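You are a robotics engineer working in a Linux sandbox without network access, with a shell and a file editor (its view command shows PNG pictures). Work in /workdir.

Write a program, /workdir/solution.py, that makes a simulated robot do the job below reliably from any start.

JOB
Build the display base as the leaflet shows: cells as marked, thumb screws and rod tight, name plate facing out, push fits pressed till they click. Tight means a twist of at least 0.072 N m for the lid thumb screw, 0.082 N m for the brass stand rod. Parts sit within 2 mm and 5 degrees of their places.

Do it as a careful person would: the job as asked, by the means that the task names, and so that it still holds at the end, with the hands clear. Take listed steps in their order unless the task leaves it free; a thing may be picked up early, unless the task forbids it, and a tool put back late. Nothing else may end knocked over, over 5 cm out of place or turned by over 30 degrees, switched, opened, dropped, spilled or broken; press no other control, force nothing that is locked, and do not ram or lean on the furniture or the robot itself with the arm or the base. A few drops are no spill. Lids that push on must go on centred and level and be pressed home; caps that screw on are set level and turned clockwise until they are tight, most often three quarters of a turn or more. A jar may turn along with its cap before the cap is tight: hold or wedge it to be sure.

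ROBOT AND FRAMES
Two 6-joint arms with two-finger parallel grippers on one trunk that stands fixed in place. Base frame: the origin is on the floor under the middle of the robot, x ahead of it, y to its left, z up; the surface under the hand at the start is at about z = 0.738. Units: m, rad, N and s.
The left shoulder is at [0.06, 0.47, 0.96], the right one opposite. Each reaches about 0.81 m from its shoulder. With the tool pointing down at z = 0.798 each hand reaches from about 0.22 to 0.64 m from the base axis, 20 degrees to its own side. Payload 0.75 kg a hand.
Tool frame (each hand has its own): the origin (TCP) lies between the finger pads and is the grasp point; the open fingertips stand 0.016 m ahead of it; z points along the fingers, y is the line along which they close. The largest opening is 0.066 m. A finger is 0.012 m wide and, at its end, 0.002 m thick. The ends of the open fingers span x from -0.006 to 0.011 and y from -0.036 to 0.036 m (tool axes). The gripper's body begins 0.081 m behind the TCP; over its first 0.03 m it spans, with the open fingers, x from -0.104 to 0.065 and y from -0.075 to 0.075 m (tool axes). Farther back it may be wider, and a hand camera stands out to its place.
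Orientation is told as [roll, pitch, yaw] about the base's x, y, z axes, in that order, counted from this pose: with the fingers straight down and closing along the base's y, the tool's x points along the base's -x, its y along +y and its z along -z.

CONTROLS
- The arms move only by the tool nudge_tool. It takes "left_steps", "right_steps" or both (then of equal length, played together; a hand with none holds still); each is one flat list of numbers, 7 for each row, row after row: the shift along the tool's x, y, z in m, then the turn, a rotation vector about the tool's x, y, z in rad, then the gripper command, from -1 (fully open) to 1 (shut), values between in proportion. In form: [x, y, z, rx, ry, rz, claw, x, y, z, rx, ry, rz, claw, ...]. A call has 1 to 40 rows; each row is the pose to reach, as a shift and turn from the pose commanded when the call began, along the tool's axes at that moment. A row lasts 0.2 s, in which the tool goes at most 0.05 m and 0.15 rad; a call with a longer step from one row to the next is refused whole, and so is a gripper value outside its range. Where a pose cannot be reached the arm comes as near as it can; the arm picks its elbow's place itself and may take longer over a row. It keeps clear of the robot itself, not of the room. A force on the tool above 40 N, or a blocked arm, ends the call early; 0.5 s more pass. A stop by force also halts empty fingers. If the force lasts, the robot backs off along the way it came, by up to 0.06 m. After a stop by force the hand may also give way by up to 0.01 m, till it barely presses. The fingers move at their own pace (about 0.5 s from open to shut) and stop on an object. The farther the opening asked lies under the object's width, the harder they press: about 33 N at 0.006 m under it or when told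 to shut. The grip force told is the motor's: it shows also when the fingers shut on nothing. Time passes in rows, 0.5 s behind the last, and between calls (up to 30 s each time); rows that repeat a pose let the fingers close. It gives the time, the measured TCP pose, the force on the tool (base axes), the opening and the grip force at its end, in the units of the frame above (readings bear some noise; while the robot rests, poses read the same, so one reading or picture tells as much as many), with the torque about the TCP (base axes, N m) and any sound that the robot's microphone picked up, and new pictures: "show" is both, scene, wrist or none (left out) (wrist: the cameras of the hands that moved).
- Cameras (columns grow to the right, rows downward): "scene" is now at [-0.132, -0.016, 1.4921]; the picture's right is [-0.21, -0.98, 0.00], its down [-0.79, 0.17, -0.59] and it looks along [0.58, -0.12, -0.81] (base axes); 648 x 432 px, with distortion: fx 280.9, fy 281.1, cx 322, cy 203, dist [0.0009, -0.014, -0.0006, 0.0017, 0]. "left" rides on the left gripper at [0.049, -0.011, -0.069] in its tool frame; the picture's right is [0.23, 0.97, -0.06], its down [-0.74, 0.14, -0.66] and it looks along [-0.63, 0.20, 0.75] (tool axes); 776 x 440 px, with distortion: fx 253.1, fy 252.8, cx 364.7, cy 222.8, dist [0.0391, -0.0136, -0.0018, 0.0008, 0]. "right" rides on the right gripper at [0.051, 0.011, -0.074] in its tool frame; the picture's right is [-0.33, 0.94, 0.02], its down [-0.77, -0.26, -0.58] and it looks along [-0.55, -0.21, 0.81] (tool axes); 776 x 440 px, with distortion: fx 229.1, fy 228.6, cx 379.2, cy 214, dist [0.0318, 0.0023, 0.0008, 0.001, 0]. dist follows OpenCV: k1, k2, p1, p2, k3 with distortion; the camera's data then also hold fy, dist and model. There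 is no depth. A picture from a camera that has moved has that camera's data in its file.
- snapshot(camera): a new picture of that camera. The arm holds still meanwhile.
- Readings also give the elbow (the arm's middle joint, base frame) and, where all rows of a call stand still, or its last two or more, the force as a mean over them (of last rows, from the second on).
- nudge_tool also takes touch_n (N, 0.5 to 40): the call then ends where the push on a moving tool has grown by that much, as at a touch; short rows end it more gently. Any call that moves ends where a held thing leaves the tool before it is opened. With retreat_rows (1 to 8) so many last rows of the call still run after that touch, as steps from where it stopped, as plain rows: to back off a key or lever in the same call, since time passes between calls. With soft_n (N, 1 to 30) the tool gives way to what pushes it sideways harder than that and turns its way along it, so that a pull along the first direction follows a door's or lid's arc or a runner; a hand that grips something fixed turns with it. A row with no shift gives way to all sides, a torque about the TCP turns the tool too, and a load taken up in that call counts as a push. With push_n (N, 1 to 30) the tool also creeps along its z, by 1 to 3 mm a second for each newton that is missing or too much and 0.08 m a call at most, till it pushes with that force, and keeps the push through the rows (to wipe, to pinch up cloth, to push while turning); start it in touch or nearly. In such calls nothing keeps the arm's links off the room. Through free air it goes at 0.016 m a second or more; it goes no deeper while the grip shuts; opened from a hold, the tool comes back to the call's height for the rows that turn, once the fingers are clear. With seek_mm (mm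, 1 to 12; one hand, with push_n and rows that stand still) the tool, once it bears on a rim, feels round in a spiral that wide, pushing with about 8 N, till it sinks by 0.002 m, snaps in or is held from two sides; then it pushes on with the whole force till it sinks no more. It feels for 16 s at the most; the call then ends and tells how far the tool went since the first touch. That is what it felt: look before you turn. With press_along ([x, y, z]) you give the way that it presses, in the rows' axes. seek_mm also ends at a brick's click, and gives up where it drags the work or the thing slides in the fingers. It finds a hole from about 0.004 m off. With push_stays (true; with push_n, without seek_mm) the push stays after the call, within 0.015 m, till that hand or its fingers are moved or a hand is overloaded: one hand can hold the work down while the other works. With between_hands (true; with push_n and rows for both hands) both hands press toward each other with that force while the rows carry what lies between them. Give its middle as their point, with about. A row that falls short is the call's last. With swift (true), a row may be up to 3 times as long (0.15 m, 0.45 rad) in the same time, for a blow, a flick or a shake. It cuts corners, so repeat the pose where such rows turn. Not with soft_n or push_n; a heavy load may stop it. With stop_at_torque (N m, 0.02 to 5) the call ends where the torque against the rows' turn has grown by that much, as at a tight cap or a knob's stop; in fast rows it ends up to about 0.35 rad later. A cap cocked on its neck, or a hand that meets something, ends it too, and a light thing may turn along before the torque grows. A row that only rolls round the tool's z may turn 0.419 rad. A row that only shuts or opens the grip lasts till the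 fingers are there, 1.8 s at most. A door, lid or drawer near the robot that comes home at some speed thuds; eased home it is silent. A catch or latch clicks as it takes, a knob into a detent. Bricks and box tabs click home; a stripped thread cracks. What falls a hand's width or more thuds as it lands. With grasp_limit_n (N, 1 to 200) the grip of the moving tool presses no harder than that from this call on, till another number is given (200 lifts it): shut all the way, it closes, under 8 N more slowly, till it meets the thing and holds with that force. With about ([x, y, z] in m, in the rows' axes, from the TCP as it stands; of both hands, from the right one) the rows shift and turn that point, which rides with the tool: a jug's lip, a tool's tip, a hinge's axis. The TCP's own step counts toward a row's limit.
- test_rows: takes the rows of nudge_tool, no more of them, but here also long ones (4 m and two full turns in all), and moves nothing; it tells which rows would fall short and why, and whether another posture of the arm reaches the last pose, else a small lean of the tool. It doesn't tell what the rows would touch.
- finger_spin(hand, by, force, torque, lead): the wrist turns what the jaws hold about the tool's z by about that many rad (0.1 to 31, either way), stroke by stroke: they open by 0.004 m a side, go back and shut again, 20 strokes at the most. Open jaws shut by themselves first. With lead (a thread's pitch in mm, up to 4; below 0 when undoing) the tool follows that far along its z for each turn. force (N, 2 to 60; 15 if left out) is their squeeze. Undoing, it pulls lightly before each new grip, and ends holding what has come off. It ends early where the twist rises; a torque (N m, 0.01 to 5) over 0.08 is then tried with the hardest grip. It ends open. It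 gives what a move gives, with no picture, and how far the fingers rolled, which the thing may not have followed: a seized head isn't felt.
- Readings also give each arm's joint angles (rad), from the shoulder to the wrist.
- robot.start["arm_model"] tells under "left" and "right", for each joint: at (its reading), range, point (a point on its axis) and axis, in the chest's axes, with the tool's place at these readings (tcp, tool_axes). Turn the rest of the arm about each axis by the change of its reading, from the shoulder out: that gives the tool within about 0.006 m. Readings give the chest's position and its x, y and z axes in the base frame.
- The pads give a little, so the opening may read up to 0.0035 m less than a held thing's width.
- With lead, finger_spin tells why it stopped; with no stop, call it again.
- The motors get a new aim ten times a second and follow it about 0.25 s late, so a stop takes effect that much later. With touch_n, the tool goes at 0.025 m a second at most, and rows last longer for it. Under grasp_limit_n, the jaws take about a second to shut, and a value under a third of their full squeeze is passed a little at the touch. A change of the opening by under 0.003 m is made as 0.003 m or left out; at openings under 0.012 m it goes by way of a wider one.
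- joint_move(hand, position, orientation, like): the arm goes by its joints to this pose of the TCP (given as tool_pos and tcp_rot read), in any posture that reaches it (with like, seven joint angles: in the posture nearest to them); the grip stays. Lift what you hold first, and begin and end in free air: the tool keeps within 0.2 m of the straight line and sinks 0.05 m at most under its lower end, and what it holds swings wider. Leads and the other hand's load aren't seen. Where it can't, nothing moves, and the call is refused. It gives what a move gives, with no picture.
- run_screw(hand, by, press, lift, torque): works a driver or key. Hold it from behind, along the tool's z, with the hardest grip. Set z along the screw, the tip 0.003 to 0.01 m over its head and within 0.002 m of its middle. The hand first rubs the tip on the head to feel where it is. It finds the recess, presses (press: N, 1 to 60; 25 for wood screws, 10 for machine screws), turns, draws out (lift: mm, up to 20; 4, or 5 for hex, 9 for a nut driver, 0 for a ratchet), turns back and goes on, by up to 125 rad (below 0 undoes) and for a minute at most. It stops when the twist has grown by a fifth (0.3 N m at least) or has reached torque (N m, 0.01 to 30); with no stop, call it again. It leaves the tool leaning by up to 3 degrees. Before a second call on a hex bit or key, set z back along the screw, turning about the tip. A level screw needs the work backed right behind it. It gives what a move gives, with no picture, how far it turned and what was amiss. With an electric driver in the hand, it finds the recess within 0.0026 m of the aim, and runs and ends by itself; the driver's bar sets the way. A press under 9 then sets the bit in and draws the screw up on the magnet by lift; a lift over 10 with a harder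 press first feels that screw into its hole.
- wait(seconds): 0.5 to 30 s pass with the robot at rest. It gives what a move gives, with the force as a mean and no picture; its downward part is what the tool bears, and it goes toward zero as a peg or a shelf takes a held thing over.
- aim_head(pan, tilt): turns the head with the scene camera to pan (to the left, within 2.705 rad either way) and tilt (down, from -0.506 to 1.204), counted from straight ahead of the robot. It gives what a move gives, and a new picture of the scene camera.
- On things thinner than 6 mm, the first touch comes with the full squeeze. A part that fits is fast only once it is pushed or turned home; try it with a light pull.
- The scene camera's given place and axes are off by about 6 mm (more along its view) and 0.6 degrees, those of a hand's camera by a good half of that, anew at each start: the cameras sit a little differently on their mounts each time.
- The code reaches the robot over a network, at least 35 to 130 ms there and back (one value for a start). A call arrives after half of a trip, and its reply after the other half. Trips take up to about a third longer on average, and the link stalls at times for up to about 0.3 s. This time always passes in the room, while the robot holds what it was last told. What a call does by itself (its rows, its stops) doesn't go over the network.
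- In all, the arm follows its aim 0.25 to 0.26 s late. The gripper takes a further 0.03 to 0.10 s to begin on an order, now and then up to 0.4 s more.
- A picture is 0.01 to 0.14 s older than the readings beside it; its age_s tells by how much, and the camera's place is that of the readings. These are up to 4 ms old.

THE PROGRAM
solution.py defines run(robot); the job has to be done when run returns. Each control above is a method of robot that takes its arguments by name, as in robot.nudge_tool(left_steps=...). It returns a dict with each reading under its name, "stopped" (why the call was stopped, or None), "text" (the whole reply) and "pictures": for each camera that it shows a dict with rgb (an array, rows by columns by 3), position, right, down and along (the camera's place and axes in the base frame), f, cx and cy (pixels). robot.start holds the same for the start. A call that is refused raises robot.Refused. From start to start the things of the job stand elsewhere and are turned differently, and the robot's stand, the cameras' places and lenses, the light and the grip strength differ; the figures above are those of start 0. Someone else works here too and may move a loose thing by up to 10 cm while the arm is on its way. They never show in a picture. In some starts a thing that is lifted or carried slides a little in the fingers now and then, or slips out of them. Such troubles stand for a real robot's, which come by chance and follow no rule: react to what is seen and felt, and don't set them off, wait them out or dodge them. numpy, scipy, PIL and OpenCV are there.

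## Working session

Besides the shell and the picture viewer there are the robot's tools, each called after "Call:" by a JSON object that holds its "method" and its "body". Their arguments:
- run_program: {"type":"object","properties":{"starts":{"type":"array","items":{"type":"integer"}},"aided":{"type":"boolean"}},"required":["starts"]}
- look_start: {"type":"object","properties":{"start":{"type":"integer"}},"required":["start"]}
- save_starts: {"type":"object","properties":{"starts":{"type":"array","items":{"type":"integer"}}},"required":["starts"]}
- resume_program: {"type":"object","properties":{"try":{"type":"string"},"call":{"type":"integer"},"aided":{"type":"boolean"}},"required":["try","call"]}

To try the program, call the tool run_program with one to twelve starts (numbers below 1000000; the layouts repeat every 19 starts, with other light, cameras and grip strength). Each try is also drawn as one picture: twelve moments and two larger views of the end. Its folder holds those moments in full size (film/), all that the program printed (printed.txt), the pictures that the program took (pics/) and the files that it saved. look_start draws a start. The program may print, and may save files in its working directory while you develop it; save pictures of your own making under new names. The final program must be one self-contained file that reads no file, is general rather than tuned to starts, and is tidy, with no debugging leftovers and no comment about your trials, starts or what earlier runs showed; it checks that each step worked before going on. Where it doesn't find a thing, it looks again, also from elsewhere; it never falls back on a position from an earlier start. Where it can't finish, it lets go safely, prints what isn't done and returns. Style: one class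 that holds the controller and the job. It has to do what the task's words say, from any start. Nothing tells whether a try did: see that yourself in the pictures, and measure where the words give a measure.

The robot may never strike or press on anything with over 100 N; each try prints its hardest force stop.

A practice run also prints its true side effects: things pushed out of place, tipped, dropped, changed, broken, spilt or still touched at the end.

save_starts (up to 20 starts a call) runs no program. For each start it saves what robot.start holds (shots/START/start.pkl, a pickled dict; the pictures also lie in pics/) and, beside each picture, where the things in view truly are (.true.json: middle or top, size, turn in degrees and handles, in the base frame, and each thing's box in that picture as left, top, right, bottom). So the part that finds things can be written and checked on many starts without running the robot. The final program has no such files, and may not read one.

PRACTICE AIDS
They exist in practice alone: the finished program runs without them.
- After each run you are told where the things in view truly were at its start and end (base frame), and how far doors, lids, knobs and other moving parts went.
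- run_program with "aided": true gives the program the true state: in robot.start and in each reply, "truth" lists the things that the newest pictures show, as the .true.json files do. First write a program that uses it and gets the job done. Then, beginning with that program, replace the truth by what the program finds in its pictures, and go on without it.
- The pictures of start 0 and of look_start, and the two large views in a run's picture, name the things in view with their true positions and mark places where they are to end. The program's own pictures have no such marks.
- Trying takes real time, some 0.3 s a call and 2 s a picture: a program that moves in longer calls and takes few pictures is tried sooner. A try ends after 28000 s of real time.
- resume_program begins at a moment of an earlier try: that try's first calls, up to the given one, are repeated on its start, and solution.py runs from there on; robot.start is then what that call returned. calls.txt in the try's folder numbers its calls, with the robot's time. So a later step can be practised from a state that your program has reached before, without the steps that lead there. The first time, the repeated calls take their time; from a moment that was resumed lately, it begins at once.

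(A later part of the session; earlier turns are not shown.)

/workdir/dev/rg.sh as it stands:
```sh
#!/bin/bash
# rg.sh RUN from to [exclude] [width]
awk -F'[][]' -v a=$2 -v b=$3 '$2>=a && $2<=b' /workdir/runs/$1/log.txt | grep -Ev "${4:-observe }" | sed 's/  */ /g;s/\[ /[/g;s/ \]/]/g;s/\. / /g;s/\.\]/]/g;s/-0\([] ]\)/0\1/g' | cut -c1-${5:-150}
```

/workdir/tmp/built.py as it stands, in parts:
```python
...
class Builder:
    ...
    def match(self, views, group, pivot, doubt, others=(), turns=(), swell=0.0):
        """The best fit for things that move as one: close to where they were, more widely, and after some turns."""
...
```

```bash
cd /workdir && bash dev/rg.sh 045_start106 440 580 'follow' | cut -c1-200 | head -120; cat dev/kv.py | head -40
```

```text
[441] observe mat 0.97 305 [1.2 -0.6 0.1] [0.5 0.2 0.2]
[441] observe box 0.84 599 [-1.5 0.3 0.3] [-0.1 -0.1 0]
[443] observe mat 0.89 283 [0.1 0.8 0.1] [0.7 0.5 0]
[443] observe box 0.93 654 [0.1 0 0] [-0.1 -0.2 0]
[443] fit screw 0.52 62 [0.6 3.4 1.1 -15 3.5 0.1] crop 78
[443] SEATED False [-0.1 0.5 4.5] tilt 15.4 TRUE [-62.1 13.5 40] yaw -138.0 tilt 90 box [0.437, -0.093] -97.0
[445] observe mat 0.97 76 [0 0 0] [0 0 0]
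[445] observe box 0.97 608 [-0.6 0 -0.2] [-0.4 -0.1 -0.1]
[447] observe mat 0.96 303 [-0.5 -0.3 -0.1] [0.5 0.2 -0.1]
[447] observe box 0.96 578 [0.4 0.1 0.2] [-0.6 -0.1 0]
[450] observe mat 0.93 359 [0 -0.6 0] [0.4 0.2 0.1]
[450] observe box 0.94 672 [0.1 -0.3 0] [-0.3 -0.2 0]
[450] SEARCH 3 [('screw', -57, 13, 37)]
[450] ===== 7 screw t 1409 sim 970
[450] PICK screw right cost 2.25 False [0 0 15.8] 3.0 tilt [8, -12] at [-64.4 4.5 37.4]
[452] observe mat 0.92 158 [0.5 0.1 0] [0.1 0.1 0]
[452] observe box 0.96 649 [-0.5 1 0] [-0.1 -0.2 0.1]
[452] fit screw 0.81 127 [0 0.7 0 0.1 -0.1 -1.8] crop 79
[457] fit screw 0.71 203 [0.6 -0.3 0.1 0.3 -0.3 -3] crop 80
[458] grip 0.0 -> 13.4 32.9
[460] held screw 0.73 148 [0.2 0.1 -0.3 -0.2 6.5 1.7] crop 81
[462] observe mat 0.75 199 [-0.3 0.3 0] [0.3 0 0.1]
[462] observe box 0.90 512 [0.7 -1.9 -0.2] [-1 0.1 0.2]
[462] held screw 0.88 147 [0 -0.1 0.3 0 -3.6 -0.5] crop 82
[466] >> press 0 [-91.9 -116.1 3.4] w 13.4 F [-2.1 -4 -0.8]
[467] grip 22.7 -> 22.4 0.1
[468] PICK screw left cost 1.19 True [0 0 18.6] 3.5 tilt [40, -30] at [-80.7 -127.5 1.4]
[471] observe mat 0.97 172 [-0.5 0.9 0] [-0.3 -0.1 0]
[471] observe box 0.95 247 [0 0 0] [0 0 0]
[471] fit screw 0.89 113 [1 -1.4 0 1 1 0.8] crop 83
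[477] fit screw 0.90 183 [-0.3 -0.2 0 0.2 0.2 -0.2] crop 84
[478] grip 0.0 -> 13.4 33.4
[480] held screw 0.89 135 [0.2 0 0.2 -0.2 0.2 0.1] crop 85
[482] observe mat 0.92 132 [-0.7 -1.1 -0.1] [0.3 -0.1 -0.2]
[482] observe box 0.92 583 [0 0.7 0.2] [0 -0.3 0.2]
[482] held screw 0.86 136 [-0.1 -0.1 0 -0.5 0.4 0.3] crop 86
[484] observe mat 0.88 122 [1.2 -0.7 0.1] [-0.2 0.2 -0.1]
[484] observe box 0.88 522 [-2.2 0.6 0.1] [-1 0.1 -0.5]
[484] held screw 0.88 137 [-0.1 -0.1 0.1 0.2 -0.5 -0.1] crop 87
[489] >> rub 2 [-0.4 -0.6 8.7 2.1 -7.7 -0.1] w 13.4 F [9.2 -8.6 -4.3] 
[490] TEXT stopped in row 9 (left hand): the held thing left the tool; the commanded pose is now the measured one
[490] >> rub 2 [-1.7 -1.6 4.3 0.8 -3.9 -0.2] w 0.0 F [-1.6 1.5 -0.1] 
[490] SETBACK the left arm was stopped in row 9 (left hand): the held thing left the tool; the commanded pose is now the measured one halted<send<bear
[490] ENTERED True [-1.7 -1.6 4.3 0.8 -3.9 -0.2] TRUE [-69.8 2.5 38] yaw -143.0 tilt 49 box [0.437, -0.093] -97.0
[491] >> press 0 [-1.7 -0.9 4.9 0.6 -3.7 0.1] w 0.0 F [-4.7 3.6 -0.7] 
[492] grip 6.0 -> 6.0 0.0
[498] observe mat 1.00 134 [-0.3 1.3 0] [0 0 0]
[498] observe box 0.93 697 [1.6 -0.2 0.1] [-0.6 -0.2 0]
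[500] observe mat 0.95 234 [0.2 0 0] [0.4 0 0]
[500] observe box 0.92 683 [0.4 0 0] [-0.2 -0.2 -0.1]
[500] fit screw 0.73 50 [5.7 2.6 -10 -11.7 27 0] crop 88
[500] SEATED True [0.7 0.4 -5.5] tilt 29.4 TRUE [-69.8 2.5 38] yaw -143.0 tilt 50 box [0.437, -0.093] -97.0
[500] SWING right 165 tilt -12 z 32
[502] observe mat 0.92 192 [-0.5 -0.2 -0.1] [0.5 0 0.2]
[502] observe box 0.86 597 [0.6 -0.4 -0.2] [-1 -0.3 -0.3]
[504] observe mat 0.89 167 [-0.8 -0.3 -0.1] [0.5 0.3 0.3]
[504] observe box 0.80 588 [0.8 0 -0.1] [-0.9 -0.2 -0.3]
[504] fit screw 0.27 62 [-0.1 0.1 0.1 -0.1 -0.1 0] crop 89
[506] grip 0.0 -> 0.0 25.6
[506] SETBACK the fingers missed the screw stroke<tighten<fasten<build
[507] >> press 0 [-78.5 2 45] w 0.0 F [-8.3 -8.7 -0.1]
[508] grip 6.0 -> 6.0 0.0
[511] observe mat 0.96 213 [0.8 -0.1 0] [1.2 0.2 0.2]
[511] observe box 0.91 494 [-1.2 0.2 0.3] [-0.3 -0.2 0]
[513] observe mat 0.93 254 [0.7 0.4 0.1] [0.3 0.4 0.1]
[513] observe box 0.97 600 [-0.5 0.2 0.1] [-0.3 -0.2 0]
[513] fit screw 0.59 68 [0.4 4 4.4 -19.2 1.9 0] crop 90
[513] SEATED True [0 0.3 8.1] tilt 19.2 TRUE [-73.3 6.1 37] yaw -130.0 tilt 64 box [0.437, -0.093] -97.0
[513] SWING right 165 tilt -12 z 32
[515] observe mat 0.93 190 [-0.8 0 -0.1] [0.3 0.1 0.1]
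[515] observe box 0.82 607 [1 -0.3 -0.2] [-1 -0.3 -0.2]
[518] observe mat 0.94 164 [-0.6 0 0] [0.6 0.2 0.2]
[518] observe box 0.79 666 [0.6 -0.2 -0.1] [-0.9 -0.3 -0.3]
[518] fit screw 0.25 86 [0 -0.1 0.1 0.1 0 0] crop 91
[520] grip 0.0 -> 0.0 25.6
[520] SETBACK the fingers missed the screw stroke<tighten<fasten<build
[521] >> press 0 [-74.4 0.7 43.1] w 0.0 F [1.9 2.2 -0.6]
[522] grip 6.0 -> 6.0 0.1
[525] observe mat 0.89 338 [1 0 0.1] [0.6 0.1 0.1]
[525] observe box 0.91 651 [-1.8 0.4 0.3] [-0.2 -0.1 0]
[527] observe mat 0.94 300 [0.2 0 0] [0.2 0.4 -0.1]
[527] observe box 0.90 538 [0.3 -0.2 0] [-0.2 -0.2 0]
[527] fit screw 0.59 79 [3.4 5.2 -3.3 -25.4 15.7 0] crop 92
[527] SEATED True [0.4 0.5 1.2] tilt 29.9 TRUE [-73.3 6.1 37] yaw -130.0 tilt 64 box [0.437, -0.093] -97.0
[527] SWING right 165 tilt -12 z 32
[529] observe mat 0.92 189 [-0.7 0.1 0] [1 0.2 0.3]
[529] observe box 0.83 607 [1.2 -0.2 -0.2] [-1 -0.3 -0.2]
[531] observe mat 0.90 165 [-0.7 0.1 0] [0.7 0.3 0.3]
[531] observe box 0.80 606 [0.4 0 -0.1] [-0.9 -0.2 -0.3]
[531] fit screw 0.35 81 [0.1 -0.1 -3.3 0 0 0] crop 93
[532] grip 0.0 -> 0.0 25.7
[532] SETBACK the fingers missed the screw stroke<tighten<fasten<build
[533] >> press 0 [-74.5 -2.6 39.8] w 0.0 F [-1.1 -0.1 0.1]
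[534] grip 6.0 -> 6.0 0.0
[537] observe mat 0.94 371 [0.4 -0.4 0.1] [0.4 0.2 0.1]
[537] observe box 0.91 678 [-1.7 0.1 0.3] [-0.3 -0.1 0]
[539] observe mat 0.95 329 [0.8 0 -0.1] [0.6 0.3 -0.1]
[539] observe box 0.88 503 [-0.1 0.1 0] [-0.2 -0.1 0]
[539] fit screw 0.62 80 [4.8 4 -2.9 -20.1 24 0.1] crop 94
[539] SEATED True [0.4 0.3 1.7] tilt 31.3 TRUE [-70.2 5.5 37] yaw -148.0 tilt 64 box [0.437, -0.093] -97.0
[539] SWING right 165 tilt -12 z 32
[541] observe mat 0.91 188 [-0.4 0.2 0] [0.2 0.1 0.2]
[541] observe box 0.86 600 [1 -0.2 -0.2] [-1.1 -0.3 -0.2]
[544] observe mat 0.91 167 [-0.8 -0.1 0] [0.9 0.2 0.3]
[544] observe box 0.77 604 [0.5 -0.1 -0.1] [-0.9 -0.2 -0.3]
[544] fit screw 0.32 84 [-0.2 0 2.8 -0.1 -0.3 0] crop 95
[546] grip 0.0 -> 0.0 25.5
[546] SETBACK the fingers missed the screw stroke<tighten<fasten<build
[547] >> press 0 [-74 0 45.6] w 0.0 F [4.5 5.3 0.3]
[548] grip 6.0 -> 6.0 0.1
[551] observe mat 0.93 322 [1 -0.5 0] [0.4 0.1 0.1]
[551] observe box 0.86 533 [-1.5 0.5 0.4] [0.2 0 0]
[553] observe mat 0.94 217 [0.2 0.2 0] [0 0.1 -0.1]
[553] observe box 0.93 497 [0.2 0.1 -0.1] [-0.2 -0.1 0]
[553] fit screw 0.64 67 [4.3 3.6 1.4 -17.2 20.5 -0.1] crop 96
[553] SEATED True [0.5 0.3 5.6] tilt 26.8 TRUE [-70.2 5.5 37] yaw -148.0 tilt 64 box [0.437, -0.093] -97.0
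[553] SWING right 165 tilt -12 z 32
[555] observe mat 0.94 186 [-0.7 0.5 -0.1] [0.8 0.2 0.3]
[555] observe box 0.85 592 [1.1 -0.4 -0.2] [-1 -0.3 -0.2]
[558] observe mat 0.95 165 [-0.3 0 0.1] [0.8 0.3 0.2]
"""kv.py RUNNO kind half-mm start:call... : crops round a part, bare and with the believed edges"""
import sys;sys.path.insert(0,'/workdir/dev')
from off import *
half=float(sys.argv[3])*MM;A=[];B=[]
for n in sys.argv[4:]:
    r,n=n.split(':');run=sys.argv[1]+'_start'+r
    n=max(k for k in (int(os.path.basename(f)[:4]) for f in glob.glob(f'/workdir/runs/{run}/v/*.pkl')) if k<=int(n))
    v=seen(run,n);c=min((centre(t) for t in v.things if t.kind==sys.argv[2]),key=lambda c:norm(c-v.tool[:3,3]));size=min(380,1500//min(len(sys.argv)-4,5))
    A.append(crop(v,c,half,size=size,gamma=.75,label=r+':'+str(n)));B.append(crop(v,c,half,[(t.model,t.pose) for t in v.things],size=size,gamma=.75))
show(A if os.environ.get('BARE') else A+B,min(len(A),5))
```

```bash
cd /workdir && cat src/n_look.py src/p_handle.py
```

```text
    # ------------------------------------------------------------ looking

    def look(self, arm):
        """A new picture from a hand's camera, placed where the camera truly is."""
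        view = make_view(self.listen(self.robot.snapshot(camera=arm.hand))["pictures"][arm.hand])
        self.place_view(arm, view, arm.q, arm.width)
        return view

    def place_view(self, arm, view, q, width):
        view.arm, view.q, view.width, view.tool = arm, q, width, self.tool(arm, q)
        view.pose, view.cover = view.tool @ self.mount(arm), fingers_at(view.tool, width)

    def sighting_miss(self, arm, sighting, errors):
        """How far a camera pose that was measured lies from the one that the errors give."""
        camera, stretch = self.mount(arm, errors), 1.0
        if sighting.q is not None:
            camera = self.tool(arm, sighting.q, errors) @ camera
            stretch = arm.scale * (1 + errors[24]) / sighting.scale
        pivot = pose(p=stretch * sighting.pivot)
        return step_between(pivot, camera @ inv(pose(sighting.camera, stretch * sighting.camera[:3, 3])) @ pivot)

    def sighting_slopes(self, arm, sighting, steps):
        miss = self.sighting_miss(arm, sighting, arm.errors)
        return miss, np.array([100 * (self.sighting_miss(arm, sighting, arm.errors + step / 100) - miss) for step in steps.T]).T

    def calibrate(self, arm, view):
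        """Learns from where a picture shows the fingers and the kit how the arm's readings err."""
        known = [(self.box.model, self.box.pose), (self.mat.model, self.mat.pose)]
        ray = unit(view.tool[:3, 3] - view.pose[:3, 3])
        trials = ((None, moved_view(view, inv(view.tool)), fingers_at(np.eye(4), view.width), [], np.zeros(3)),
                  (view.q, view, known, self.scenery(self.box, self.mat), view.pose[:3, 3] - ray * view.pose[2, 3] / ray[2]))
        trials[0][1].cover = []
        for q, seen, things, others, pivot in trials:
            sighting = Record(q=q, camera=seen.pose, pivot=pivot, scale=self.scale)
            slopes = self.sighting_slopes(arm, sighting, arm.doubt)[1]
            doubt = np.linalg.cholesky(slopes @ slopes.T + spread(1, 0.3) ** 2)
            for rough in (1, 0.3):
                result = fit([moved_view(seen, sighting.camera @ inv(seen.pose))], things, others, pivot,
                             rough * doubt + (1 - rough) * spread(1.5, 0.5))
                sighting.camera = inv(result.move) @ sighting.camera
            good = result.share > 0.55 and result.count > 60
            if good:
                sighting.weights = np.linalg.inv(np.linalg.cholesky(result.covariance + spread(0.2, 0.06) ** 2))
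                arm.sightings.append(sighting)
        for _ in range(2):
            weight, pull = np.eye(len(arm.sizes)), arm.errors / (arm.sizes + 1e-12)
            for sighting in arm.sightings:
                miss, slopes = (sighting.weights @ a for a in self.sighting_slopes(arm, sighting, np.diag(arm.sizes)))
                trust = 1 / (1 + miss @ miss / 20) if hasattr(sighting, "used") else 1.0
                weight, pull, sighting.used = weight + trust * slopes.T @ slopes, pull + trust * slopes.T @ miss, True
            arm.errors = arm.errors - arm.sizes * np.linalg.solve(weight, pull)
        arm.doubt = arm.sizes[:, None] * np.linalg.cholesky(np.linalg.inv(weight))
        if arm.sizes[24]:
            self.set_scale(arm.scale * (1 + arm.errors[24]))
        return good

    def set_scale(self, scale):
        self.scale = scale
        self.mat = Record(kind="mat", model=solid(mat_shapes(), scale), pose=np.eye(4))
        self.box = Record(kind="box", model=solid(box_shapes(), scale), pose=np.eye(4))

    def vantage(self, arm, point, distance, lowest, earlier=(), way=-UP):
        """A pose of the tool from which its camera sees a point about that way, unlike the earlier postures given."""
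        random, mount, options = self.random, self.mount(arm), []
        sight = unit(mount[:3, :3] @ (0, -0.3, 1) * (1, 0.3, 1))
        for _ in range(500):
            R = turn(np.r_[random.normal(size=2) * 0.35, 0]) @ rz(random.uniform(0, 2 * math.pi)) @ POINTING_DOWN
            far = distance * random.uniform(1, 1.25)
            T = pose(R, point - R @ (mount[:3, 3] + far * sight))
            q = self.joints(arm, T)
            if q is not None and T[2, 3] > lowest and R[2, 2] < -0.7:
                novelty = min([norm((q - other) * (1, 1, 1, 2, 1, 0.7)) for other in earlier] + [1.3])
                cost = -5 * R @ sight @ way + 2 * far / distance - novelty + 0.1 * norm(q - arm.q) + 3 * max(0.7 - q[2], 0)
                options.append((cost, len(options), T))
        for _, _, T in sorted(options):
            if self.clearance(arm, T, 0.03) >= 0.025:
                return T
        return None

    def reach(self, arm, T):
        """Tries to take the open hand to a vantage point."""
        if T is None:
            return False
        try:
            self.open_to(arm, OPENING)
            self.travel(arm, T)
        except Setback as setback:
            self.say(setback)
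            return False
        return True

    def survey(self):
        """Finds the kit from the head, then looks it over with both hands, which also calibrates them."""
        for arm in self.arms.values():
            arm.mount = inv(arm.read) @ make_view(self.robot.start["pictures"][arm.hand]).pose
            self.jump(arm, pose(POINTING_DOWN, PARK[arm.hand]))
            arm.parked = True
        for pan, tilt in ((-0.1, 0.9), (0.2, 1.0), (-0.4, 0.8)):
            view = make_view(self.take(self.robot.aim_head(pan=pan, tilt=tilt))["pictures"]["scene"])
            self.kit, scale, share = find_kit(view)
            if share > 0.45:
                break
        else:
            raise Setback("the kit is not to be seen")
        self.set_scale(scale)
        self.furniture = find_leaflet(moved_view(view, inv(self.kit)))
        views = []
        for hand, side in (("right", 1), ("left", -1)):
            arm = self.call_up(self.arms[hand])
            arm.scale = self.scale
            arm.sizes[24] *= not views
            postures, good = [], 0
            for x, y in SURVEY_SPOTS:
                T = self.vantage(arm, np.array([side * x, y, 0]) * MM, 0.26, 0.2 if good else 0.23, postures)
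                if self.reach(arm, T):
                    postures.append(arm.q)
                    views.append(self.look(arm))
                    good += self.calibrate(arm, views[-1])
            if good < 3:
                raise Setback(f"the {hand} hand's camera does not make out the kit")
            arm.scale, arm.sizes[24], arm.errors[24] = self.scale, 0, 0
        for view in views:
            self.place_view(view.arm, view, view.q, view.width)
        return views

    def search(self, views, last=None):
        """Adds the missing parts that the views show to those that are known; less proof will do where one was last."""
        for view in views:
            expect(view, self.scenery() + self.furniture)
        for kind in MAIN_COLOURS:
            wanted = COUNTS[kind] - sum(part.kind == kind for part in self.parts)
            model = solid(PART_SHAPES[kind], self.scale)
            for find in find_parts(views, kind, model, self.scenery() + self.furniture, wanted)[:wanted] if wanted else []:
                expected = last is not None and norm((apply(find.pose, model.middle) - last)[:2]) < 0.03
                if find.score > (0.65 if kind == "plate" else 0.7 if expected else 0.78):
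                    self.parts.append(Record(kind=kind, model=model, pose=find.pose, step=None, fast=False, relays=0,
                                             twists=[], read=kind != "plate"))
                    for view in views:
                        expect_too(view, model, find.pose)

    def look_round(self, arm, points, distance, way=-UP, lowest=0.0):
        """Pictures of some points, each in another posture."""
        views, lowest = [], max(lowest, 0.5 * distance * way[2] ** 2)
        for point in points:
            T = self.vantage(self.call_up(arm), point, distance, lowest, [view.q for view in views], way)
            if self.reach(arm, T):
                views.append(self.observe(arm, needs_box=False))
        return views

    def read_marks(self, views):
        """Turns each cell's place so that its copper end lies on the orange mark in its bay."""
        for step in self.steps[:COUNTS["cell"]]:
            ends = apply(self.goal(step), np.array([(6.6, 0, 18), (6.6, 0, -18)]) * self.scale * MM)
            redness = [at_pixels(view.log, project(view, ends)) @ (1, 0, -1) for view in views
                       if in_sight(view, ends, project(view, ends)).all()]
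            if sum(np.sign(plus - minus) for plus, minus in redness) < 0:
                step.place = step.place @ pose(rx(math.pi))

    def lettering(self, view, plate, side):
        """How dark the marks are on the lower and on the upper half of one of the plate's faces."""
        x, z = np.meshgrid(np.arange(-26, 26.1, 0.5), np.r_[6:11, 14:19])
        points = apply(plate.pose, np.stack([x, np.full_like(x, 1.5 * side), z], -1) * plate.model.unit)
        yellow = between_pixels(view.log, project(view, points))[..., :2].mean(-1)
        return np.median((ndimage.grey_closing(yellow, (1, 15)) - yellow)[:, 8:-8], 1).reshape(2, -1).mean(1)

    def read_plate(self, plate):
        """Looks at the plate's faces and turns its pose so that the name is on its -y side and upright."""
        middle, readings = apply(plate.pose, plate.model.middle), []
        for out in (plate.pose[:3, 1], -plate.pose[:3, 1]):
            for view in self.look_round(self.nearest_arm(middle), [middle], 0.14, -unit(out + UP)) if out[2] > -0.5 else []:
                self.recognise(view, plate)
                facing = unit(view.pose[:3, 3] - apply(plate.pose, plate.model.middle)) @ plate.pose[:3, 1]
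                lower, upper = self.lettering(view, plate, np.sign(facing))
                if abs(facing) > 0.3:
                    readings.append(Record(marks=max(lower, upper), back=-np.sign(facing) * plate.pose[:3, 1],
                                           top=np.sign(upper - lower) * plate.pose[:3, 2]))
        if not readings:
            raise Setback("no camera gets to see the plate's face")
        best = max(readings, key=lambda reading: reading.marks)
        if best.marks < 0.025:
            if any(reading.back @ best.back < 0 for reading in readings):
                raise Setback("the plate shows no name")
            best = Record(back=-best.back, top=UP + plate.pose[:3, 2] / 2)
        side, upright = plate.pose[:3, 1] @ best.back, plate.pose[:3, 2] @ best.top
        flip = rz(math.pi * (side < 0)) @ ry(math.pi * (upright < 0))
        P = shifted(plate.pose, -gap_between([(plate.model, plate.pose)], self.scenery(plate), 0) * UP)
        plate.pose, plate.read = P @ pose(flip, plate.model.middle) @ pose(p=-plate.model.middle), True

    def forget(self, part):
        self.parts = [other for other in self.parts if other is not part]

    def observe(self, arm, needs_box=True):
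        """A new picture, which also tells where the mat and the box have slid and how high the hand truly is."""
        view = self.look(arm)
        self.track(view, [self.mat], [self.box, *self.parts], spread((2, 2, 0.6), (0.2, 0.2, 0.4)), 100)
        away = norm(view.tool[:2, 3] - self.box.pose[:2, 3])
        if away < 0.22 and not (arm.load and arm.load.kind == "lid"):
            built = [self.box, *(part for part in self.parts if part.step)]
            doubt = spread((4, 4, 1.2), (0.4, 0.4, 2))
            at_rod = away < 0.04 and any(thing.kind == "rod" for thing in built)
            result = self.track(view, built, [], doubt, 40 if at_rod else 200 if away < 0.1 else 300)
            if result.share < 0.6 and result.count > 200 and self.find_again(view, built):
                result = self.track(view, built, [], doubt, 200)
            if needs_box and result.share < 0.45 and result.count > 300:
                raise Setback("the box is not where it was")
        return view

    def find_again(self, view, group):
        """Searches a picture widely for the box and all that is built into it."""
        pivot, finds = pose(p=self.box.pose[:3, 3]), []
        for step in self.random.normal(size=(30, 6)) @ spread((25, 25, 0), (0, 0, 9)) * np.linspace(0.5, 2, 30)[:, None]:
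            move = stepped(pivot, step) @ inv(pivot)
            result = fit([view], [(thing.model, move @ thing.pose) for thing in group], self.scenery(*group) + self.held(view),
                         apply(move, pivot[:3, 3]), spread((12, 12, 0), (0, 0, 6)))
            finds.append(Record(share=result.share * (result.count > 200), move=result.move @ move))
        best = max(finds, key=lambda find: find.share)
        for thing in group if best.share > 0.65 else ():
            thing.pose = best.move @ thing.pose
        return best.share > 0.65

    def held(self, view):
        load = view.arm.load
        return [(load.model, view.tool @ load.in_hand)] if load else []

    def track(self, view, group, riders, doubt, fewest):
        """Follows things that slide on their base; what else the picture shows to be amiss is put down to the arm."""
        arm, pivot = view.arm, view.tool[:3, 3] * (1, 1, 0) + 0.02 * UP
        result = self.match([view], group, pivot, doubt, self.held(view))
        if result.share >= 0.6 and result.count >= fewest:
            step = step_between(pose(p=pivot), result.move @ pose(p=pivot))
            slid = stepped(pose(p=pivot), step * (1, 1, 0, 0, 0, 1)) @ pose(p=-pivot)
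            for thing in (*group, *riders):
                thing.pose = slid @ thing.pose
            arm.fix = slid @ inv(result.move) @ arm.fix
            self.place_view(arm, view, view.q, view.width)
        return result

    def match(self, views, group, pivot, doubt, others=(), turns=(), swell=0.0):
        """The best fit for things that move as one: close to where they were, more widely, and after some turns."""
        others = [*self.scenery(*group), *others]

        def fitted(move, rough, search=True):
            things = [(thing.model, move @ thing.pose) for thing in group]
            result = fit(views, things, others, apply(move, pivot), rough * doubt, 2 if len(turns) else 3, search, swell)
            result.move = result.move @ move
            return result

        trials = [(0, fitted(np.eye(4), 0.3)), (0.03, fitted(np.eye(4), 1))]
        trials += [(0.03, fitted(pose(turn(vector), pivot) @ pose(p=-pivot), 0.7)) for vector in turns]
        if len(turns):
            trials = [(handicap, fitted(result.move, 0.5, False)) for handicap, result in trials]
        return fitted(max(trials, key=lambda trial: trial[1].closeness - trial[0])[1].move, 0.3, False)

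    def refit(self, views, thing, doubt, pivot=None, turns=()):
        """Where pictures show a thing near its known pose, and the share of its edges that they show there."""
        pivot = apply(thing.pose, thing.model.middle if pivot is None else pivot)
        result = self.match(views, [thing], pivot, doubt, (), turns, swell_of(thing.model))
        return result.move @ thing.pose, result.share

    # ------------------------------------------------------------ picking up and putting down

    def open_to(self, arm, width):
        """Sets the opening that the fingers take with the next move."""
        arm.claw = float(np.clip(1 - 2 * width / OPENING, -1, 1))

    def grip(self, arm, width):
        self.open_to(arm, width)
        self.send(arm, [arm.aim] * 2)

    def lift(self, arm, height):
        """Draws the hand up, as straight as the arm allows."""
        T = self.tool(arm)
        path = self.raised(arm, T, T[2, 3] + height) or [arm.q - (0, 2 * height, 0, 0, 0, 0)]
        self.follow(arm, self.eased(arm, [arm.q, *path], 0.02), free=False)

    def recognise(self, view, part):
        """Updates a loose part's pose from a picture taken close to it, also if it has rolled or been moved a little way."""
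        things, middle, doubt, finds = self.scenery(part), apply(part.pose, part.model.middle), spread((4, 4, 0.7), (2, 2, 8)), []
        expect(view, things)
        tips = np.outer((-20 * DEG, 20 * DEG), unit(np.cross(UP, part.pose[:3, 2]))) if part.kind == "screw" else ()
        if part.kind in ("cap", "lamp") and abs(part.pose[2, 2]) < 0.5:
            tips = [math.pi * UP]
        close = [fit([view], [(part.model, part.pose)], things, middle, rough * doubt, 3, False, swell_of(part.model))
                 for rough in (0.3, 0.15)]
        trials = [self.refit([view], part, doubt, None, tips), *((result.move @ part.pose, result.share) for result in close)]
        for rank, (T, share) in enumerate(trials):
            score = merit([view], part.kind, part.model, things, T, share)
            moved = norm(apply(T, part.model.frame) - apply(part.pose, part.model.frame)).mean() > 3 * MM
            score = score - (0.15 if part.kind == "plate" else 0.06) if moved else max(score, 2 * share - 1)
            finds.append(Record(score=score - 0.03 * rank, pose=T, read=part.read))
        if max(find.score for find in finds) < 0.8:
            finds += [Record(score=find.score - 0.12, pose=find.pose, read=part.kind != "plate")
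                      for find in find_parts([view], part.kind, part.model, things, 1)]
        best = max(finds, key=lambda find: find.score)
        if best.score < 0.6:
            raise Setback(f"the {part.kind} is not where it was")
        part.pose, part.read = best.pose, best.read

    def pick(self, part, plan):
        """Takes a part up as planned; gives False where a close look shows that it needs another plan."""
        arm, grasp = self.call_up(plan.arm), plan.grasp
        part.pose = plan.start
        self.open_to(arm, grasp.width + 0.025)
        self.travel(arm, shifted(self.grasp_pose(grasp, part.pose, plan.depth), 0.045 * UP))
        view = self.observe(arm, needs_box=False)
        self.recognise(view, part)
        T = self.grasp_pose(grasp, part.pose, plan.depth)
        rooms = [self.room(shifted(T, rise * MM * UP), plan.opening, self.scenery(part), grasp.width) for rise in range(3)]
        T = shifted(T, np.argmax(np.minimum(rooms, MM) - 0.3 * MM * np.arange(3)) * MM * UP)
        if (max(rooms) < -MM or not self.line(arm, self.tool(arm), T)
                or norm(step_between(plan.start, part.pose)[3:]) > 14 * DEG or not part.read):
            return False
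        self.open_to(arm, plan.opening)
        self.settle(arm, shifted(T, 0.018 * UP), TIP, MM, 3)
        self.settle(arm, T, TIP, 0.8 * MM, 2)
        part.pose, share = self.refit([self.look(arm), view], part, spread((2, 2, 0.7), (2, 2, 4)))
        if share < 0.45:
            raise Setback(f"the {part.kind} is not where it was")
        if plan.depth < 0:
            self.slide(arm, self.grasp_pose(grasp, part.pose, plan.depth + 4 * MM), 0.002, free=False)
            self.press(arm, [1, 2])
        self.grip(arm, 0)
        if abs(arm.width - grasp.width + MM) > 2.5 * MM or arm.width < 0.5 * MM:
            raise Setback(f"the fingers missed the {part.kind}")
        held = inv(self.tool(arm)) @ part.pose
        squared = turn_onto(held[:3, :3] @ grasp.R[:, 1], np.array([0, 1.0, 0])) @ held[:3, :3]
        part.in_hand = pose(squared, apply(held, grasp.point) * (1, 0, 1)) @ pose(p=-grasp.point)
        arm.load, part.plan, part.origin = part, plan, part.pose
        self.lift(arm, 0.045)
        self.check_hold(arm, self.look(arm), 1.5)
        return True

    def check_hold(self, arm, view, play=0.6):
        """Sees how the load sits in the fingers; it slides up or down and turns between the pads more easily than else."""
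        part = arm.load
        if arm.width < max(part.plan.grasp.width - 6 * MM, 0.5 * MM):
            raise Setback(f"the {part.kind} has slipped")
        part.pose = view.tool @ part.in_hand
        doubt = np.c_[spread((play, 0.4, play / 2), (1.5, 5, 1.5), view.tool), np.r_[2 * MM * UP, 0, 0, 0]]
        swings = np.outer(np.array([-16, -8, 8, 16]) * DEG, view.tool[:3, 1]) if part.kind != "plate" else ()
        T, share = self.refit([view], part, doubt, part.plan.grasp.point, swings)
        if share < 0.7:
            wide = self.refit([view], part, spread((4, 0.4, 4), (2, 15, 2), view.tool), part.plan.grasp.point)
            T, share = wide if wide[1] > share + 0.08 else (T, share)
        if share < 0.4:
            raise Setback(f"the {part.kind} has shifted in the fingers")
        before, after = (project(view, apply(P, part.model.frame)) for P in (part.pose, T))
        if norm(after - before)[at_pixels(view.valid, before)].mean() > 0.4:
            part.pose, part.in_hand = T, inv(view.tool) @ T

    def release(self, arm):
        part = arm.load
        self.grip(arm, part.plan.release)
        part.pose, arm.load = self.tool(arm) @ part.in_hand, None
        self.lift(arm, 0.035)

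    def put_down(self, arm, P):
        """Sets the load down in the pose P, which may be in its stand."""
        part = arm.load
        for home in self.stand_poses(part)[:1]:
            if P[2, 2] > 0.7 and norm((P - home)[:2, 3]) < 6 * MM:
                part.plan.step, part.plan.final = STANDS[part.kind], False
                part.plan.twin = pose(rz(math.pi * (P[:3, 0] @ home[:3, 0] < 0)))
                return self.insert(arm)
        self.travel(arm, shifted(P, 0.04 * UP) @ inv(part.in_hand))
        self.attempt(self.check_hold, arm, self.observe(arm))
        self.settle(arm, shifted(P, 0.025 * UP) @ inv(part.in_hand), TIP, MM, 2)
        self.slide(arm, shifted(P, -1.5 * MM * UP) @ inv(part.in_hand), 0.005, free=False)
        self.press(arm, [1, 0])
        return self.release(arm)

    def put_back(self, arm):
        """Sets the load down in its stand or where it came from, or else on any face and free spot that suit the hold."""
        part, obstacles, options = arm.load, self.scenery() + self.furniture, []
        places = [(0.0 if norm(part.origin[:2, 3] - self.box.pose[:2, 3]) > 0.11 else 5.0, part.origin)]
        if part.origin[2, 2] > 0.7 and part.plan.step.support != "mat":
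            places += [(-9.0, P) for P in self.stand_poses(part)]
        for spot, (rank, face) in itertools.product(self.free_spots(part), enumerate(RESTS[part.kind])):
            places += [(1.0 + rank, shifted(rest, spot)) for rest in rest_poses(part.kind, part.model, face, 8)]
        for (cost, P), k in itertools.product(places, range(SYMMETRY[part.kind])):
            P = P @ pose(rz(2 * math.pi * k / SYMMETRY[part.kind]))
            T = P @ inv(part.in_hand)
            q = self.joints(arm, shifted(T, 0.04 * UP)) if T[2, 2] < 0 else None
            if q is not None:
                overlap = max(-self.room(T, part.plan.release, obstacles), 0)
                options.append((cost + self.strain(q, T) + overlap / MM, len(options), shifted(P, overlap * UP)))
        if not options:
            raise Setback(f"there is nowhere to put the {part.kind} down")
        self.put_down(arm, min(options)[2])
```

```bash
cd /workdir && export OMP_NUM_THREADS=1 OPENBLAS_NUM_THREADS=1 && python dev/kv.py 045 screw 30 106:348 106:364 106:484 106:500 106:527; cat src/c_models.py | sed -n 1,400p | grep -n -A14 '^GRIPS\|^SPARE_GRIPS\|^THREADS\|^FITS\|^DRAGS' | cut -c1-200
```

```text
115:GRIPS = {
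116-    "cell": [((0, 0, z), (0,), 14, (4.5, 3)) for z in (-11, 11, 0)],
117-    "board": [((5, -16, 7), (0, 90, 180, 270), 17.8, (3.5, 2, 0.5))],
118-    "flasher": [((0, 0, 5), (0,), 14, (3.5, 2, 0.5)), ((0, 0, 5), (90,), 26, (3.5, 2, 0.5))],
119-    "lid": [((0, 0, 11.5), range(0, 360, 15), 25.8, (5, 3, 1.5))],
120-    "screw": [((0, 0, 20), (0,), 15.8, (5, 3.5))],
121-    "lamp": [((0, 0, 10), (0,), 18, (6, 3.5))],
122-    "cap": [((0, 0, 8), (0,), 20, (5, 3))],
123-    "plate": [((x, 0, 18), (0, 180), 3, (6.5, 4)) for x in (0, -14, 14)],
124-    "rod": [((0, 0, z), (0,), 11.8, (9, 3.5)) for z in (50, 65, 85, 110)],
125-    "mount": [((0, 0, 17.5), (0,), 32, (6, 3.5))],
126-}
127-# Further grips, only good for getting a part out of a cramped place; numbers at the end roll the grip about x (degrees).
128:SPARE_GRIPS = {
129-    "cell": [((0, 0, z), (0,), 14, (3, 1.5)) for z in (-5, 5, -17, 17, -22, 21)],
130-    "board": [((5, -16, 22), range(0, 360, 30), 5.2, (6, 2))],
131-    "flasher": [((x, 0, 6), (0,), 14, (3, 1, -0.5)) for x in (0, -6, 6, -11, 11)],
132-    "screw": [((0, 0, z), (0,), width, (3, 1.5)) for z, width in ((17, 15.8), (23, 15.8), (4, 4.6))],
133-    "lamp": [((0, 0, 13), (0,), 18, (3, 1))],
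134-    "cap": [((0, 0, 11), (0,), 20, (3, 1))],
135-    "plate": [*(((x, 0, 12), (0, 180), 24, (-2.5,), 90, -90) for x in (0, -14, 14)),
136-              *(((x, 0, 18), (0, 180), 3, (4, 0)) for x in (-26, 26)), ((0, 0, 12), (90, 270), 62, (-2.5, -3.5, -4.5))],
137-    "rod": [((0, 0, z), (0,), 11.8, (4, 2)) for z in (45, 70)],
138-    "mount": [((0, 0, 23), (0,), 5.8, (3, 1.5)), ((0, 0, 7), (0,), 20.6, (4, 2))],
139-}
140-# Where the fingertips press a part home, in the same form.
141-PRESSES = {
142-    "cell": [((-6.9, 0, 0), (0,), 4, (0,))],
--
152:THREADS = {"screw": Record(heights=(21.5,), width=15.8, turns=9), "rod": Record(heights=(108, 85, 62), width=11.8, turns=14)}
153-# How a part goes in: how far above its place it first touches, below which heights it may be pressed and has found its way,
154-# and how hard it is pressed while it is still held (N).
155:FITS = {kind: Record(rim=rim * MM, started=started * MM, inside=inside * MM, force=force) for kind, rim, started, inside, force in (
156-    ("cell", 8.7, 7.6, 6.5, 9), ("board", 6, 7.6, 3.5, 27), ("flasher", 5.5, 6.5, 2, 27), ("lid", 16.5, 6.5, 2, 6),
157-    ("screw", 12.3, 9, 9, 0), ("lamp", 7.9, 7.6, 6.3, 11), ("cap", 10, 7.6, 7, 13), ("plate", 7.7, 3.3, 2.5, 11),
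158-    ("rod", 24, 14, 14, 0), ("mount", 8.8, 7.6, 6.3, 15))}
159-# How a close fit is dragged in: the height at which its lower edge touches, how far it leans (degrees),
160-# from where to where it is dragged, and in which of its own directions that can be done.
161:DRAGS = {kind: Record(level=level * MM, lean=lean * DEG, start=start * MM, end=end * MM, ways=unit(np.array(ways)))
162-         for kind, level, lean, start, end, ways in (
163-    ("lid", 8.3, 2, -1.5, 5, ((3, 5), (-3, 5), (3, -5), (-3, -5))),
164-    ("screw", 12.5, 8, -2.5, 1, ((-1, 0), (1, 0), (-1, 0), (0, 1), (0, -1))),
165-    ("plate", 10.2, 4, -2, 3, ((1, 0), (-1, 0))),
166-    ("rod", 24.6, 8, -2.5, 1, ((1, 0), (0, 1), (1, 0), (0, -1), (-1, 0))))}
167-# The leaflet's steps: the part, what it goes on and its place there.
168-STEPS = [Record(kind=kind, support=support, place=place) for kind, support, place in (
169-    *(("cell", "box", pose(ry(math.pi / 2), (-42, y, 19))) for y in BAYS),
170-    ("board", "box", pose(p=(41, 0, 14))),
171-    ("flasher", "board", pose(p=(-3, 18, 3.3))),
172-    ("lid", "box", pose(p=(0, 0, 29))),
173-    *(("screw", "lid", pose(p=(x, 0, -7.5))) for x in (82, -82)),
174-    *(("lamp", "lid", pose(p=(x, 32, 5))) for x in (-52, 52)),
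175-    ("cap", "board", pose(p=(5, -16, 22))),
```

View /workdir/tmp/a.png

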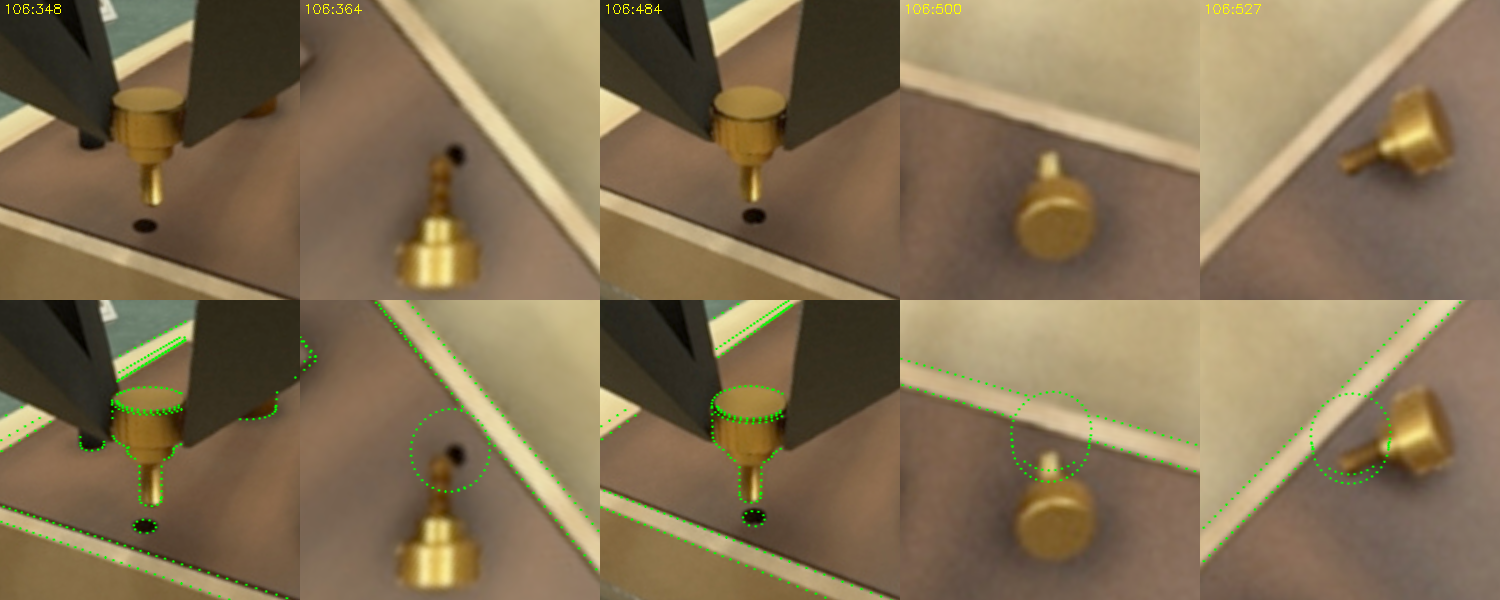

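```bash
cd /workdir && cat dev/rg.sh; ls runs | sed 's/_.*//' | sort -u | tail -22 | tr '\n' ' '; echo; for r in runs/03[0-9]_* runs/04[0-5]_*; do f=$r/log.txt; [ -f $f ] || f=$r/printed.txt; grep -B1 'SEATED' $f | grep -A1 'fit screw' | grep -v '^--' | paste - - | sed "s|^|$(basename $r) |" | sed 's/crop [0-9]*//; s/box \[.*//' ; done | awk '{print}' | cut -c1-210 > tmp/ss.txt; wc -l tmp/ss.txt; python - <<'E'
import re
for l in open('/workdir/tmp/ss.txt'):
    m=re.match(r'(\S+) \[(\d+)\] fit screw (\S+) (\d+) .*SEATED (\w+) \[(.*?)\] tilt (\S+) TRUE \[(.*?)\] yaw \S+ tilt (\d+)',l)
    if m:
        r,c,s,n,ok,miss,t,tp,tt=m.groups()
        if float(s)<0.75 or float(t)>9 or int(tt)>9 or ok=='False': print(r,c,s,n,ok,miss,'tilt',t,'true',tt,tp)
E
```

```text
#!/bin/bash
# rg.sh RUN from to [exclude] [width]
awk -F'[][]' -v a=$2 -v b=$3 '$2>=a && $2<=b' /workdir/runs/$1/log.txt | grep -Ev "${4:-observe }" | sed 's/  */ /g;s/\[ /[/g;s/ \]/]/g;s/\. / /g;s/\.\]/]/g;s/-0\([] ]\)/0\1/g' | cut -c1-${5:-150}
024 025 026 027 028 029 030 031 032 033 034 035 036 037 038 039 040 041 042 043 044 045 
114 tmp/ss.txt
030_start10 143 0.37 37 False 0.5 0.4 1.9 tilt 2.8 true 70 -71.8   5.8  38. 
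030_start10 150 0.47 64 False -0.3  0.8  0.5 tilt 3.0 true 70 -71.8   5.8  38. 
030_start10 200 0.55 39 True -0.9  0.   5.5 tilt 3.4 true 70 -81.2  -0.8  38. 
030_start2 414 0.43 30 False -0.3 -0.2  3.4 tilt 1.2 true 65 -78.1  -7.6  37. 
030_start3 375 0.57 50 False  0.4  1.5 18.  tilt 6.9 true 64 -79.1   7.6  37. 
030_start3 390 0.31 51 False 0.1 0.  2.5 tilt 0.3 true 66 -81.1   6.6  37. 
030_start7 212 0.72 54 True -0.1  0.1  3.9 tilt 0.8 true 0 80.  -0.8 37. 
030_start7 343 0.72 47 True  0.1 -0.2 -1.5 tilt 0.6 true 0 80.1  0.2 34. 
032_start10 97 0.48 100 False 0.  0.2 3.5 tilt 1.2 true 15 75.2  1.1 38. 
032_start10 104 0.90 60 True -1.8  0.6  1.6 tilt 8.0 true 15 75.2  1.1 38. 
034_start19 360 0.55 88 False -0.3  0.4 17.5 tilt 2.2 true 70 115.8  20.    6. 
034_start19 367 0.35 53 False  0.1 -0.   0.8 tilt 13.3 true 70 115.8  20.    6. 
034_start19 472 0.72 80 True 0.  0.1 4.3 tilt 1.0 true 0 -80.1  -0.2  36. 
034_start20 153 0.50 69 True -0.1  0.   0.2 tilt 6.1 true 56 -93.3  -1.5  37. 
034_start20 211 0.32 73 False -0.2 -0.3  0.6 tilt 18.2 true 70 -189.3   37.     6. 
034_start22 132 0.70 74 True -0.   0.1  4.6 tilt 0.4 true 0 -77.    1.3  36. 
034_start27 311 0.27 87 False  0.2  0.4 -1.3 tilt 20.2 true 180 102.  -2.  11.
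034_start27 318 0.32 93 False  0.4 -0.2  6.1 tilt 16.5 true 180 102.  -2.  11.
034_start30 116 0.62 105 True -0.  -0.   4.3 tilt 1.3 true 0 76.3 -0.3 35. 
034_start30 156 0.63 76 True 0. 0. 3. tilt 3.3 true 0 -76.2   0.7  35. 
034_start34 142 0.71 90 True -0.1 -0.1  4.6 tilt 2.0 true 0 76.4 -1.3 34. 
036_start21 312 0.60 70 True -0.1  0.   4.3 tilt 1.4 true 0 77.  -0.3 35. 
036_start24 363 0.74 70 True 0.  0.1 4.4 tilt 0.5 true 0 -78.2  -0.5  36. 
036_start36 281 0.66 70 True -0.4 -0.3  5.  tilt 2.7 true 0 80.2  0.4 35. 
036_start37 331 0.72 90 True -0.   0.   3.9 tilt 0.4 true 0 77.4  1.3 35. 
038_start26 99 0.70 71 True -0.  -0.   4.6 tilt 0.4 true 0 80.  -0.4 37. 
038_start30 100 0.74 95 True -0.  -0.   4.5 tilt 0.8 true 0 76.3  1.  35. 
038_start30 142 0.69 71 True 0.  0.1 3.9 tilt 1.5 true 0 -76.4   0.   35. 
038_start34 95 0.70 101 True -0.   0.1  4.8 tilt 1.9 true 0 75.3 -0.4 34. 
038_start35 120 0.69 102 True  0.1 -0.   4.8 tilt 1.1 true 0 80.  1. 37.
039_start39 359 0.74 82 True -0.1 -0.   5.3 tilt 2.2 true 0 80.2 -0.6 36. 
039_start45 330 0.73 70 True -0.   0.   4.4 tilt 0.4 true 0 -81.  -1.  37.
039_start47 326 0.71 77 True 0.  0.  3.9 tilt 1.3 true 0 -76.   -0.7  34. 
045_start101 364 0.74 57 True -0.   0.   3.9 tilt 0.6 true 0 76.   0.3 34. 
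045_start102 292 0.74 104 True -0.1  0.   5.5 tilt 1.9 true 0 81.  0. 37.
045_start103 302 0.72 68 True -0.   0.   3.9 tilt 1.5 true 0 -77.    0.3  35. 
045_start104 272 0.66 76 True -0.  -0.   4.4 tilt 1.5 true 0 77.   0.7 34. 
045_start106 364 0.54 73 True 0.3 0.3 4.4 tilt 22.1 true 90 -67.1   7.   39. 
045_start106 443 0.52 62 False -0.1  0.5  4.5 tilt 15.4 true 90 -62.1  13.5  40. 
045_start106 500 0.73 50 True  0.7  0.4 -5.5 tilt 29.4 true 50 -69.8   2.5  38. 
045_start106 513 0.59 68 True 0.  0.3 8.1 tilt 19.2 true 64 -73.3   6.1  37. 
045_start106 527 0.59 79 True 0.4 0.5 1.2 tilt 29.9 true 64 -73.3   6.1  37. 
045_start106 539 0.62 80 True 0.4 0.3 1.7 tilt 31.3 true 64 -70.2   5.5  37. 
045_start106 553 0.64 67 True 0.5 0.3 5.6 tilt 26.8 true 64 -70.2   5.5  37. 
045_start106 567 0.52 65 True 0.4 0.3 0.3 tilt 31.7 true 64 -70.2   5.5  37. 
```

```bash
cd /workdir && for r in runs/03[0-9]_* runs/04[0-5]_*; do f=$r/log.txt; [ -f $f ] || f=$r/printed.txt; awk -v r=$(basename $r) '/PICK screw/ && / True /{if(p)print r,p,"| replaced"; p=$0} p&&/SETBACK/{print r,p,"| SETBACK",$0; p=""} p&&/SEATED/{print r,p,"|",$2,$3; p=""}' $f; done | sed 's/PICK screw//; s/cost//; s/True \[0 0 [0-9.]*\]//; s/ at \[[^]]*\]//' | cut -c1-150 > tmp/sp.txt; wc -l tmp/sp.txt; grep -v 'SEATED True' tmp/sp.txt | grep -v replaced; echo; grep 'SEATED True' tmp/sp.txt | awk '{print $5,$7,$8}' | sort | uniq -c | sort -k2,2 -k4,4n | column -c 200
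```

```text
127 tmp/sp.txt
030_start10 [117]  right  1.9 True [ 0.   0.  18.7] 3.5 tilt [-17, 52] | SEATED False
030_start2 [339]  right  2.15 True [ 0.   0.  18.9] 3.5 tilt [-37, 52] | SETBACK [341] SETBACK the screw is not where it was recognise<pick<fetch<plac
030_start2 [388]  left  1.43 True [ 0.   0.  18.9] 3.5 tilt [-40, 30] | SEATED False
030_start3 [349]  right  1.8 True [ 0.  0. 19.] 3.5 tilt [-17, 52] | SEATED False
030_start7 [214]  right  2.12 True [ 0.   0.  19.6] 3.5 tilt [-37, 52] | SETBACK [238] SETBACK the screw sits badly in the fingers insert<place<build
030_start7 [256]  right  1.5 True [ 0.   0.  19.6] 3.5 tilt [26, -45] | SETBACK [281] SETBACK the screw sits badly in the fingers insert<place<build
030_start9 [78]  right  2.25 True [ 0.   0.  18.6] 3.5 tilt [37, -52] | SETBACK [120] SETBACK the right arm was stopped: stopped in row 4 (right hand)
032_start10 [69]  right  2.0 True [ 0.   0.  18.7] 3.5 tilt [43, -45] | SEATED False
034_start19 [318]  right  1.95 True [ 0.   0.  19.6] 3.5 tilt [38, -52] | SEATED False
034_start27 [284]  right  1.23 True [ 0.   0.  18.7] 3.5 tilt [40, -30] | SEATED False
034_start34 [158]  left  1.18 True [ 0.   0.  18.6] 3.5 tilt [40, -30] | SETBACK [169] SETBACK the left arm was stopped: stopped in row 13 (left hand)
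035_start20 [148]  right  1.01 True [ 0.   0.  19.7] 3.5 tilt [48, -22] | SETBACK [230] SETBACK the right arm can't reach that far bear<rub<place<buil
035_start20 [244]  left  1.55 True [ 0.   0.  19.7] 3.5 tilt [39, -30] | SETBACK [321] SETBACK the left arm can't reach that far slide<settle<place<bu
035_start20 [337]  left  1.32 True [ 0.   0.  19.7] 3.5 tilt [41, -30] | SETBACK [384] SETBACK the left arm can't reach that far slide<settle<place<bu
035_start22 [71]  right  1.88 True [ 0.  0. 19.] 3.5 tilt [44, -45] | SETBACK [190] SETBACK the right arm was stopped: stopped in row 6 (right hand): 
035_start22 [220]  left  1.1 True [ 0.  0. 19.] 3.5 tilt [40, -30] | SETBACK [238] SETBACK the left arm was stopped: it fell short halted<follow<slide
035_start22 [255]  left  1.08 True [ 0.  0. 19.] 3.5 tilt [39, -30] | SETBACK [272] SETBACK the left arm was stopped: it fell short halted<follow<slid
035_start28 [75]  right  1.89 True [ 0.   0.  18.6] 3.5 tilt [44, -45] | SETBACK [161] SETBACK the right arm was stopped: it fell short halted<follow<
035_start28 [213]  right  1.34 True [ 0.   0.  18.6] 3.5 tilt [48, -22] | SETBACK [238] SETBACK the right arm can't reach that far slide<settle<place<
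035_start30 [92]  left  1.36 True [ 0.   0.  18.6] 3.5 tilt [41, -30] | SETBACK [148] SETBACK the left arm was stopped: it fell short halted<follow<sl
035_start32 [93]  right  1.06 True [ 0.   0.  19.3] 3.5 tilt [40, -30] | SETBACK [181] SETBACK the right arm was stopped: stopped in row 4 (right hand
035_start32 [258]  right  1.22 True [ 0.   0.  19.3] 3.5 tilt [48, -22] | SETBACK [272] SETBACK the right arm was stopped: it fell short halted<follow
035_start33 [115]  right  1.92 True [ 0.  0. 19.] 3.5 tilt [44, -45] | SETBACK [241] SETBACK the screw has shifted in the fingers check_hold<place<bui
035_start34 [91]  left  1.03 True [ 0.   0.  18.6] 3.5 tilt [48, -22] | SETBACK [218] SETBACK the left arm can't reach that far bear<rub<place<build
035_start34 [235]  left  1.37 True [ 0.   0.  18.6] 3.5 tilt [34, -38] | SETBACK [252] SETBACK the left arm was stopped: stopped in row 4 (left hand):
036_start31 [266]  right  1.91 True [ 0.   0.  19.1] 3.5 tilt [44, -45] | SETBACK [284] SETBACK the right arm was stopped in row 13 (right hand): the 
039_start47 [247]  left  1.33 True [ 0.   0.  18.6] 3.5 tilt [32, -38] | SETBACK [270] SETBACK the left arm was stopped in row 4 (left hand): the forc
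039_start51 [284]  right  1.06 True [ 0.   0.  19.3] 3.5 tilt [40, -30] | SETBACK [316] SETBACK the right arm can't reach that far slide<lower<drag_in
045_start106 [334]  left  1.86 True [ 0.   0.  18.6] 3.5 tilt [33, -38] | SETBACK [355] SETBACK the left arm was stopped in row 4 (left hand): the hel
045_start106 [468]  left  1.19 True [ 0.   0.  18.6] 3.5 tilt [40, -30] | SETBACK [490] SETBACK the left arm was stopped in row 9 (left hand): the hel
bash: column: command not found
```

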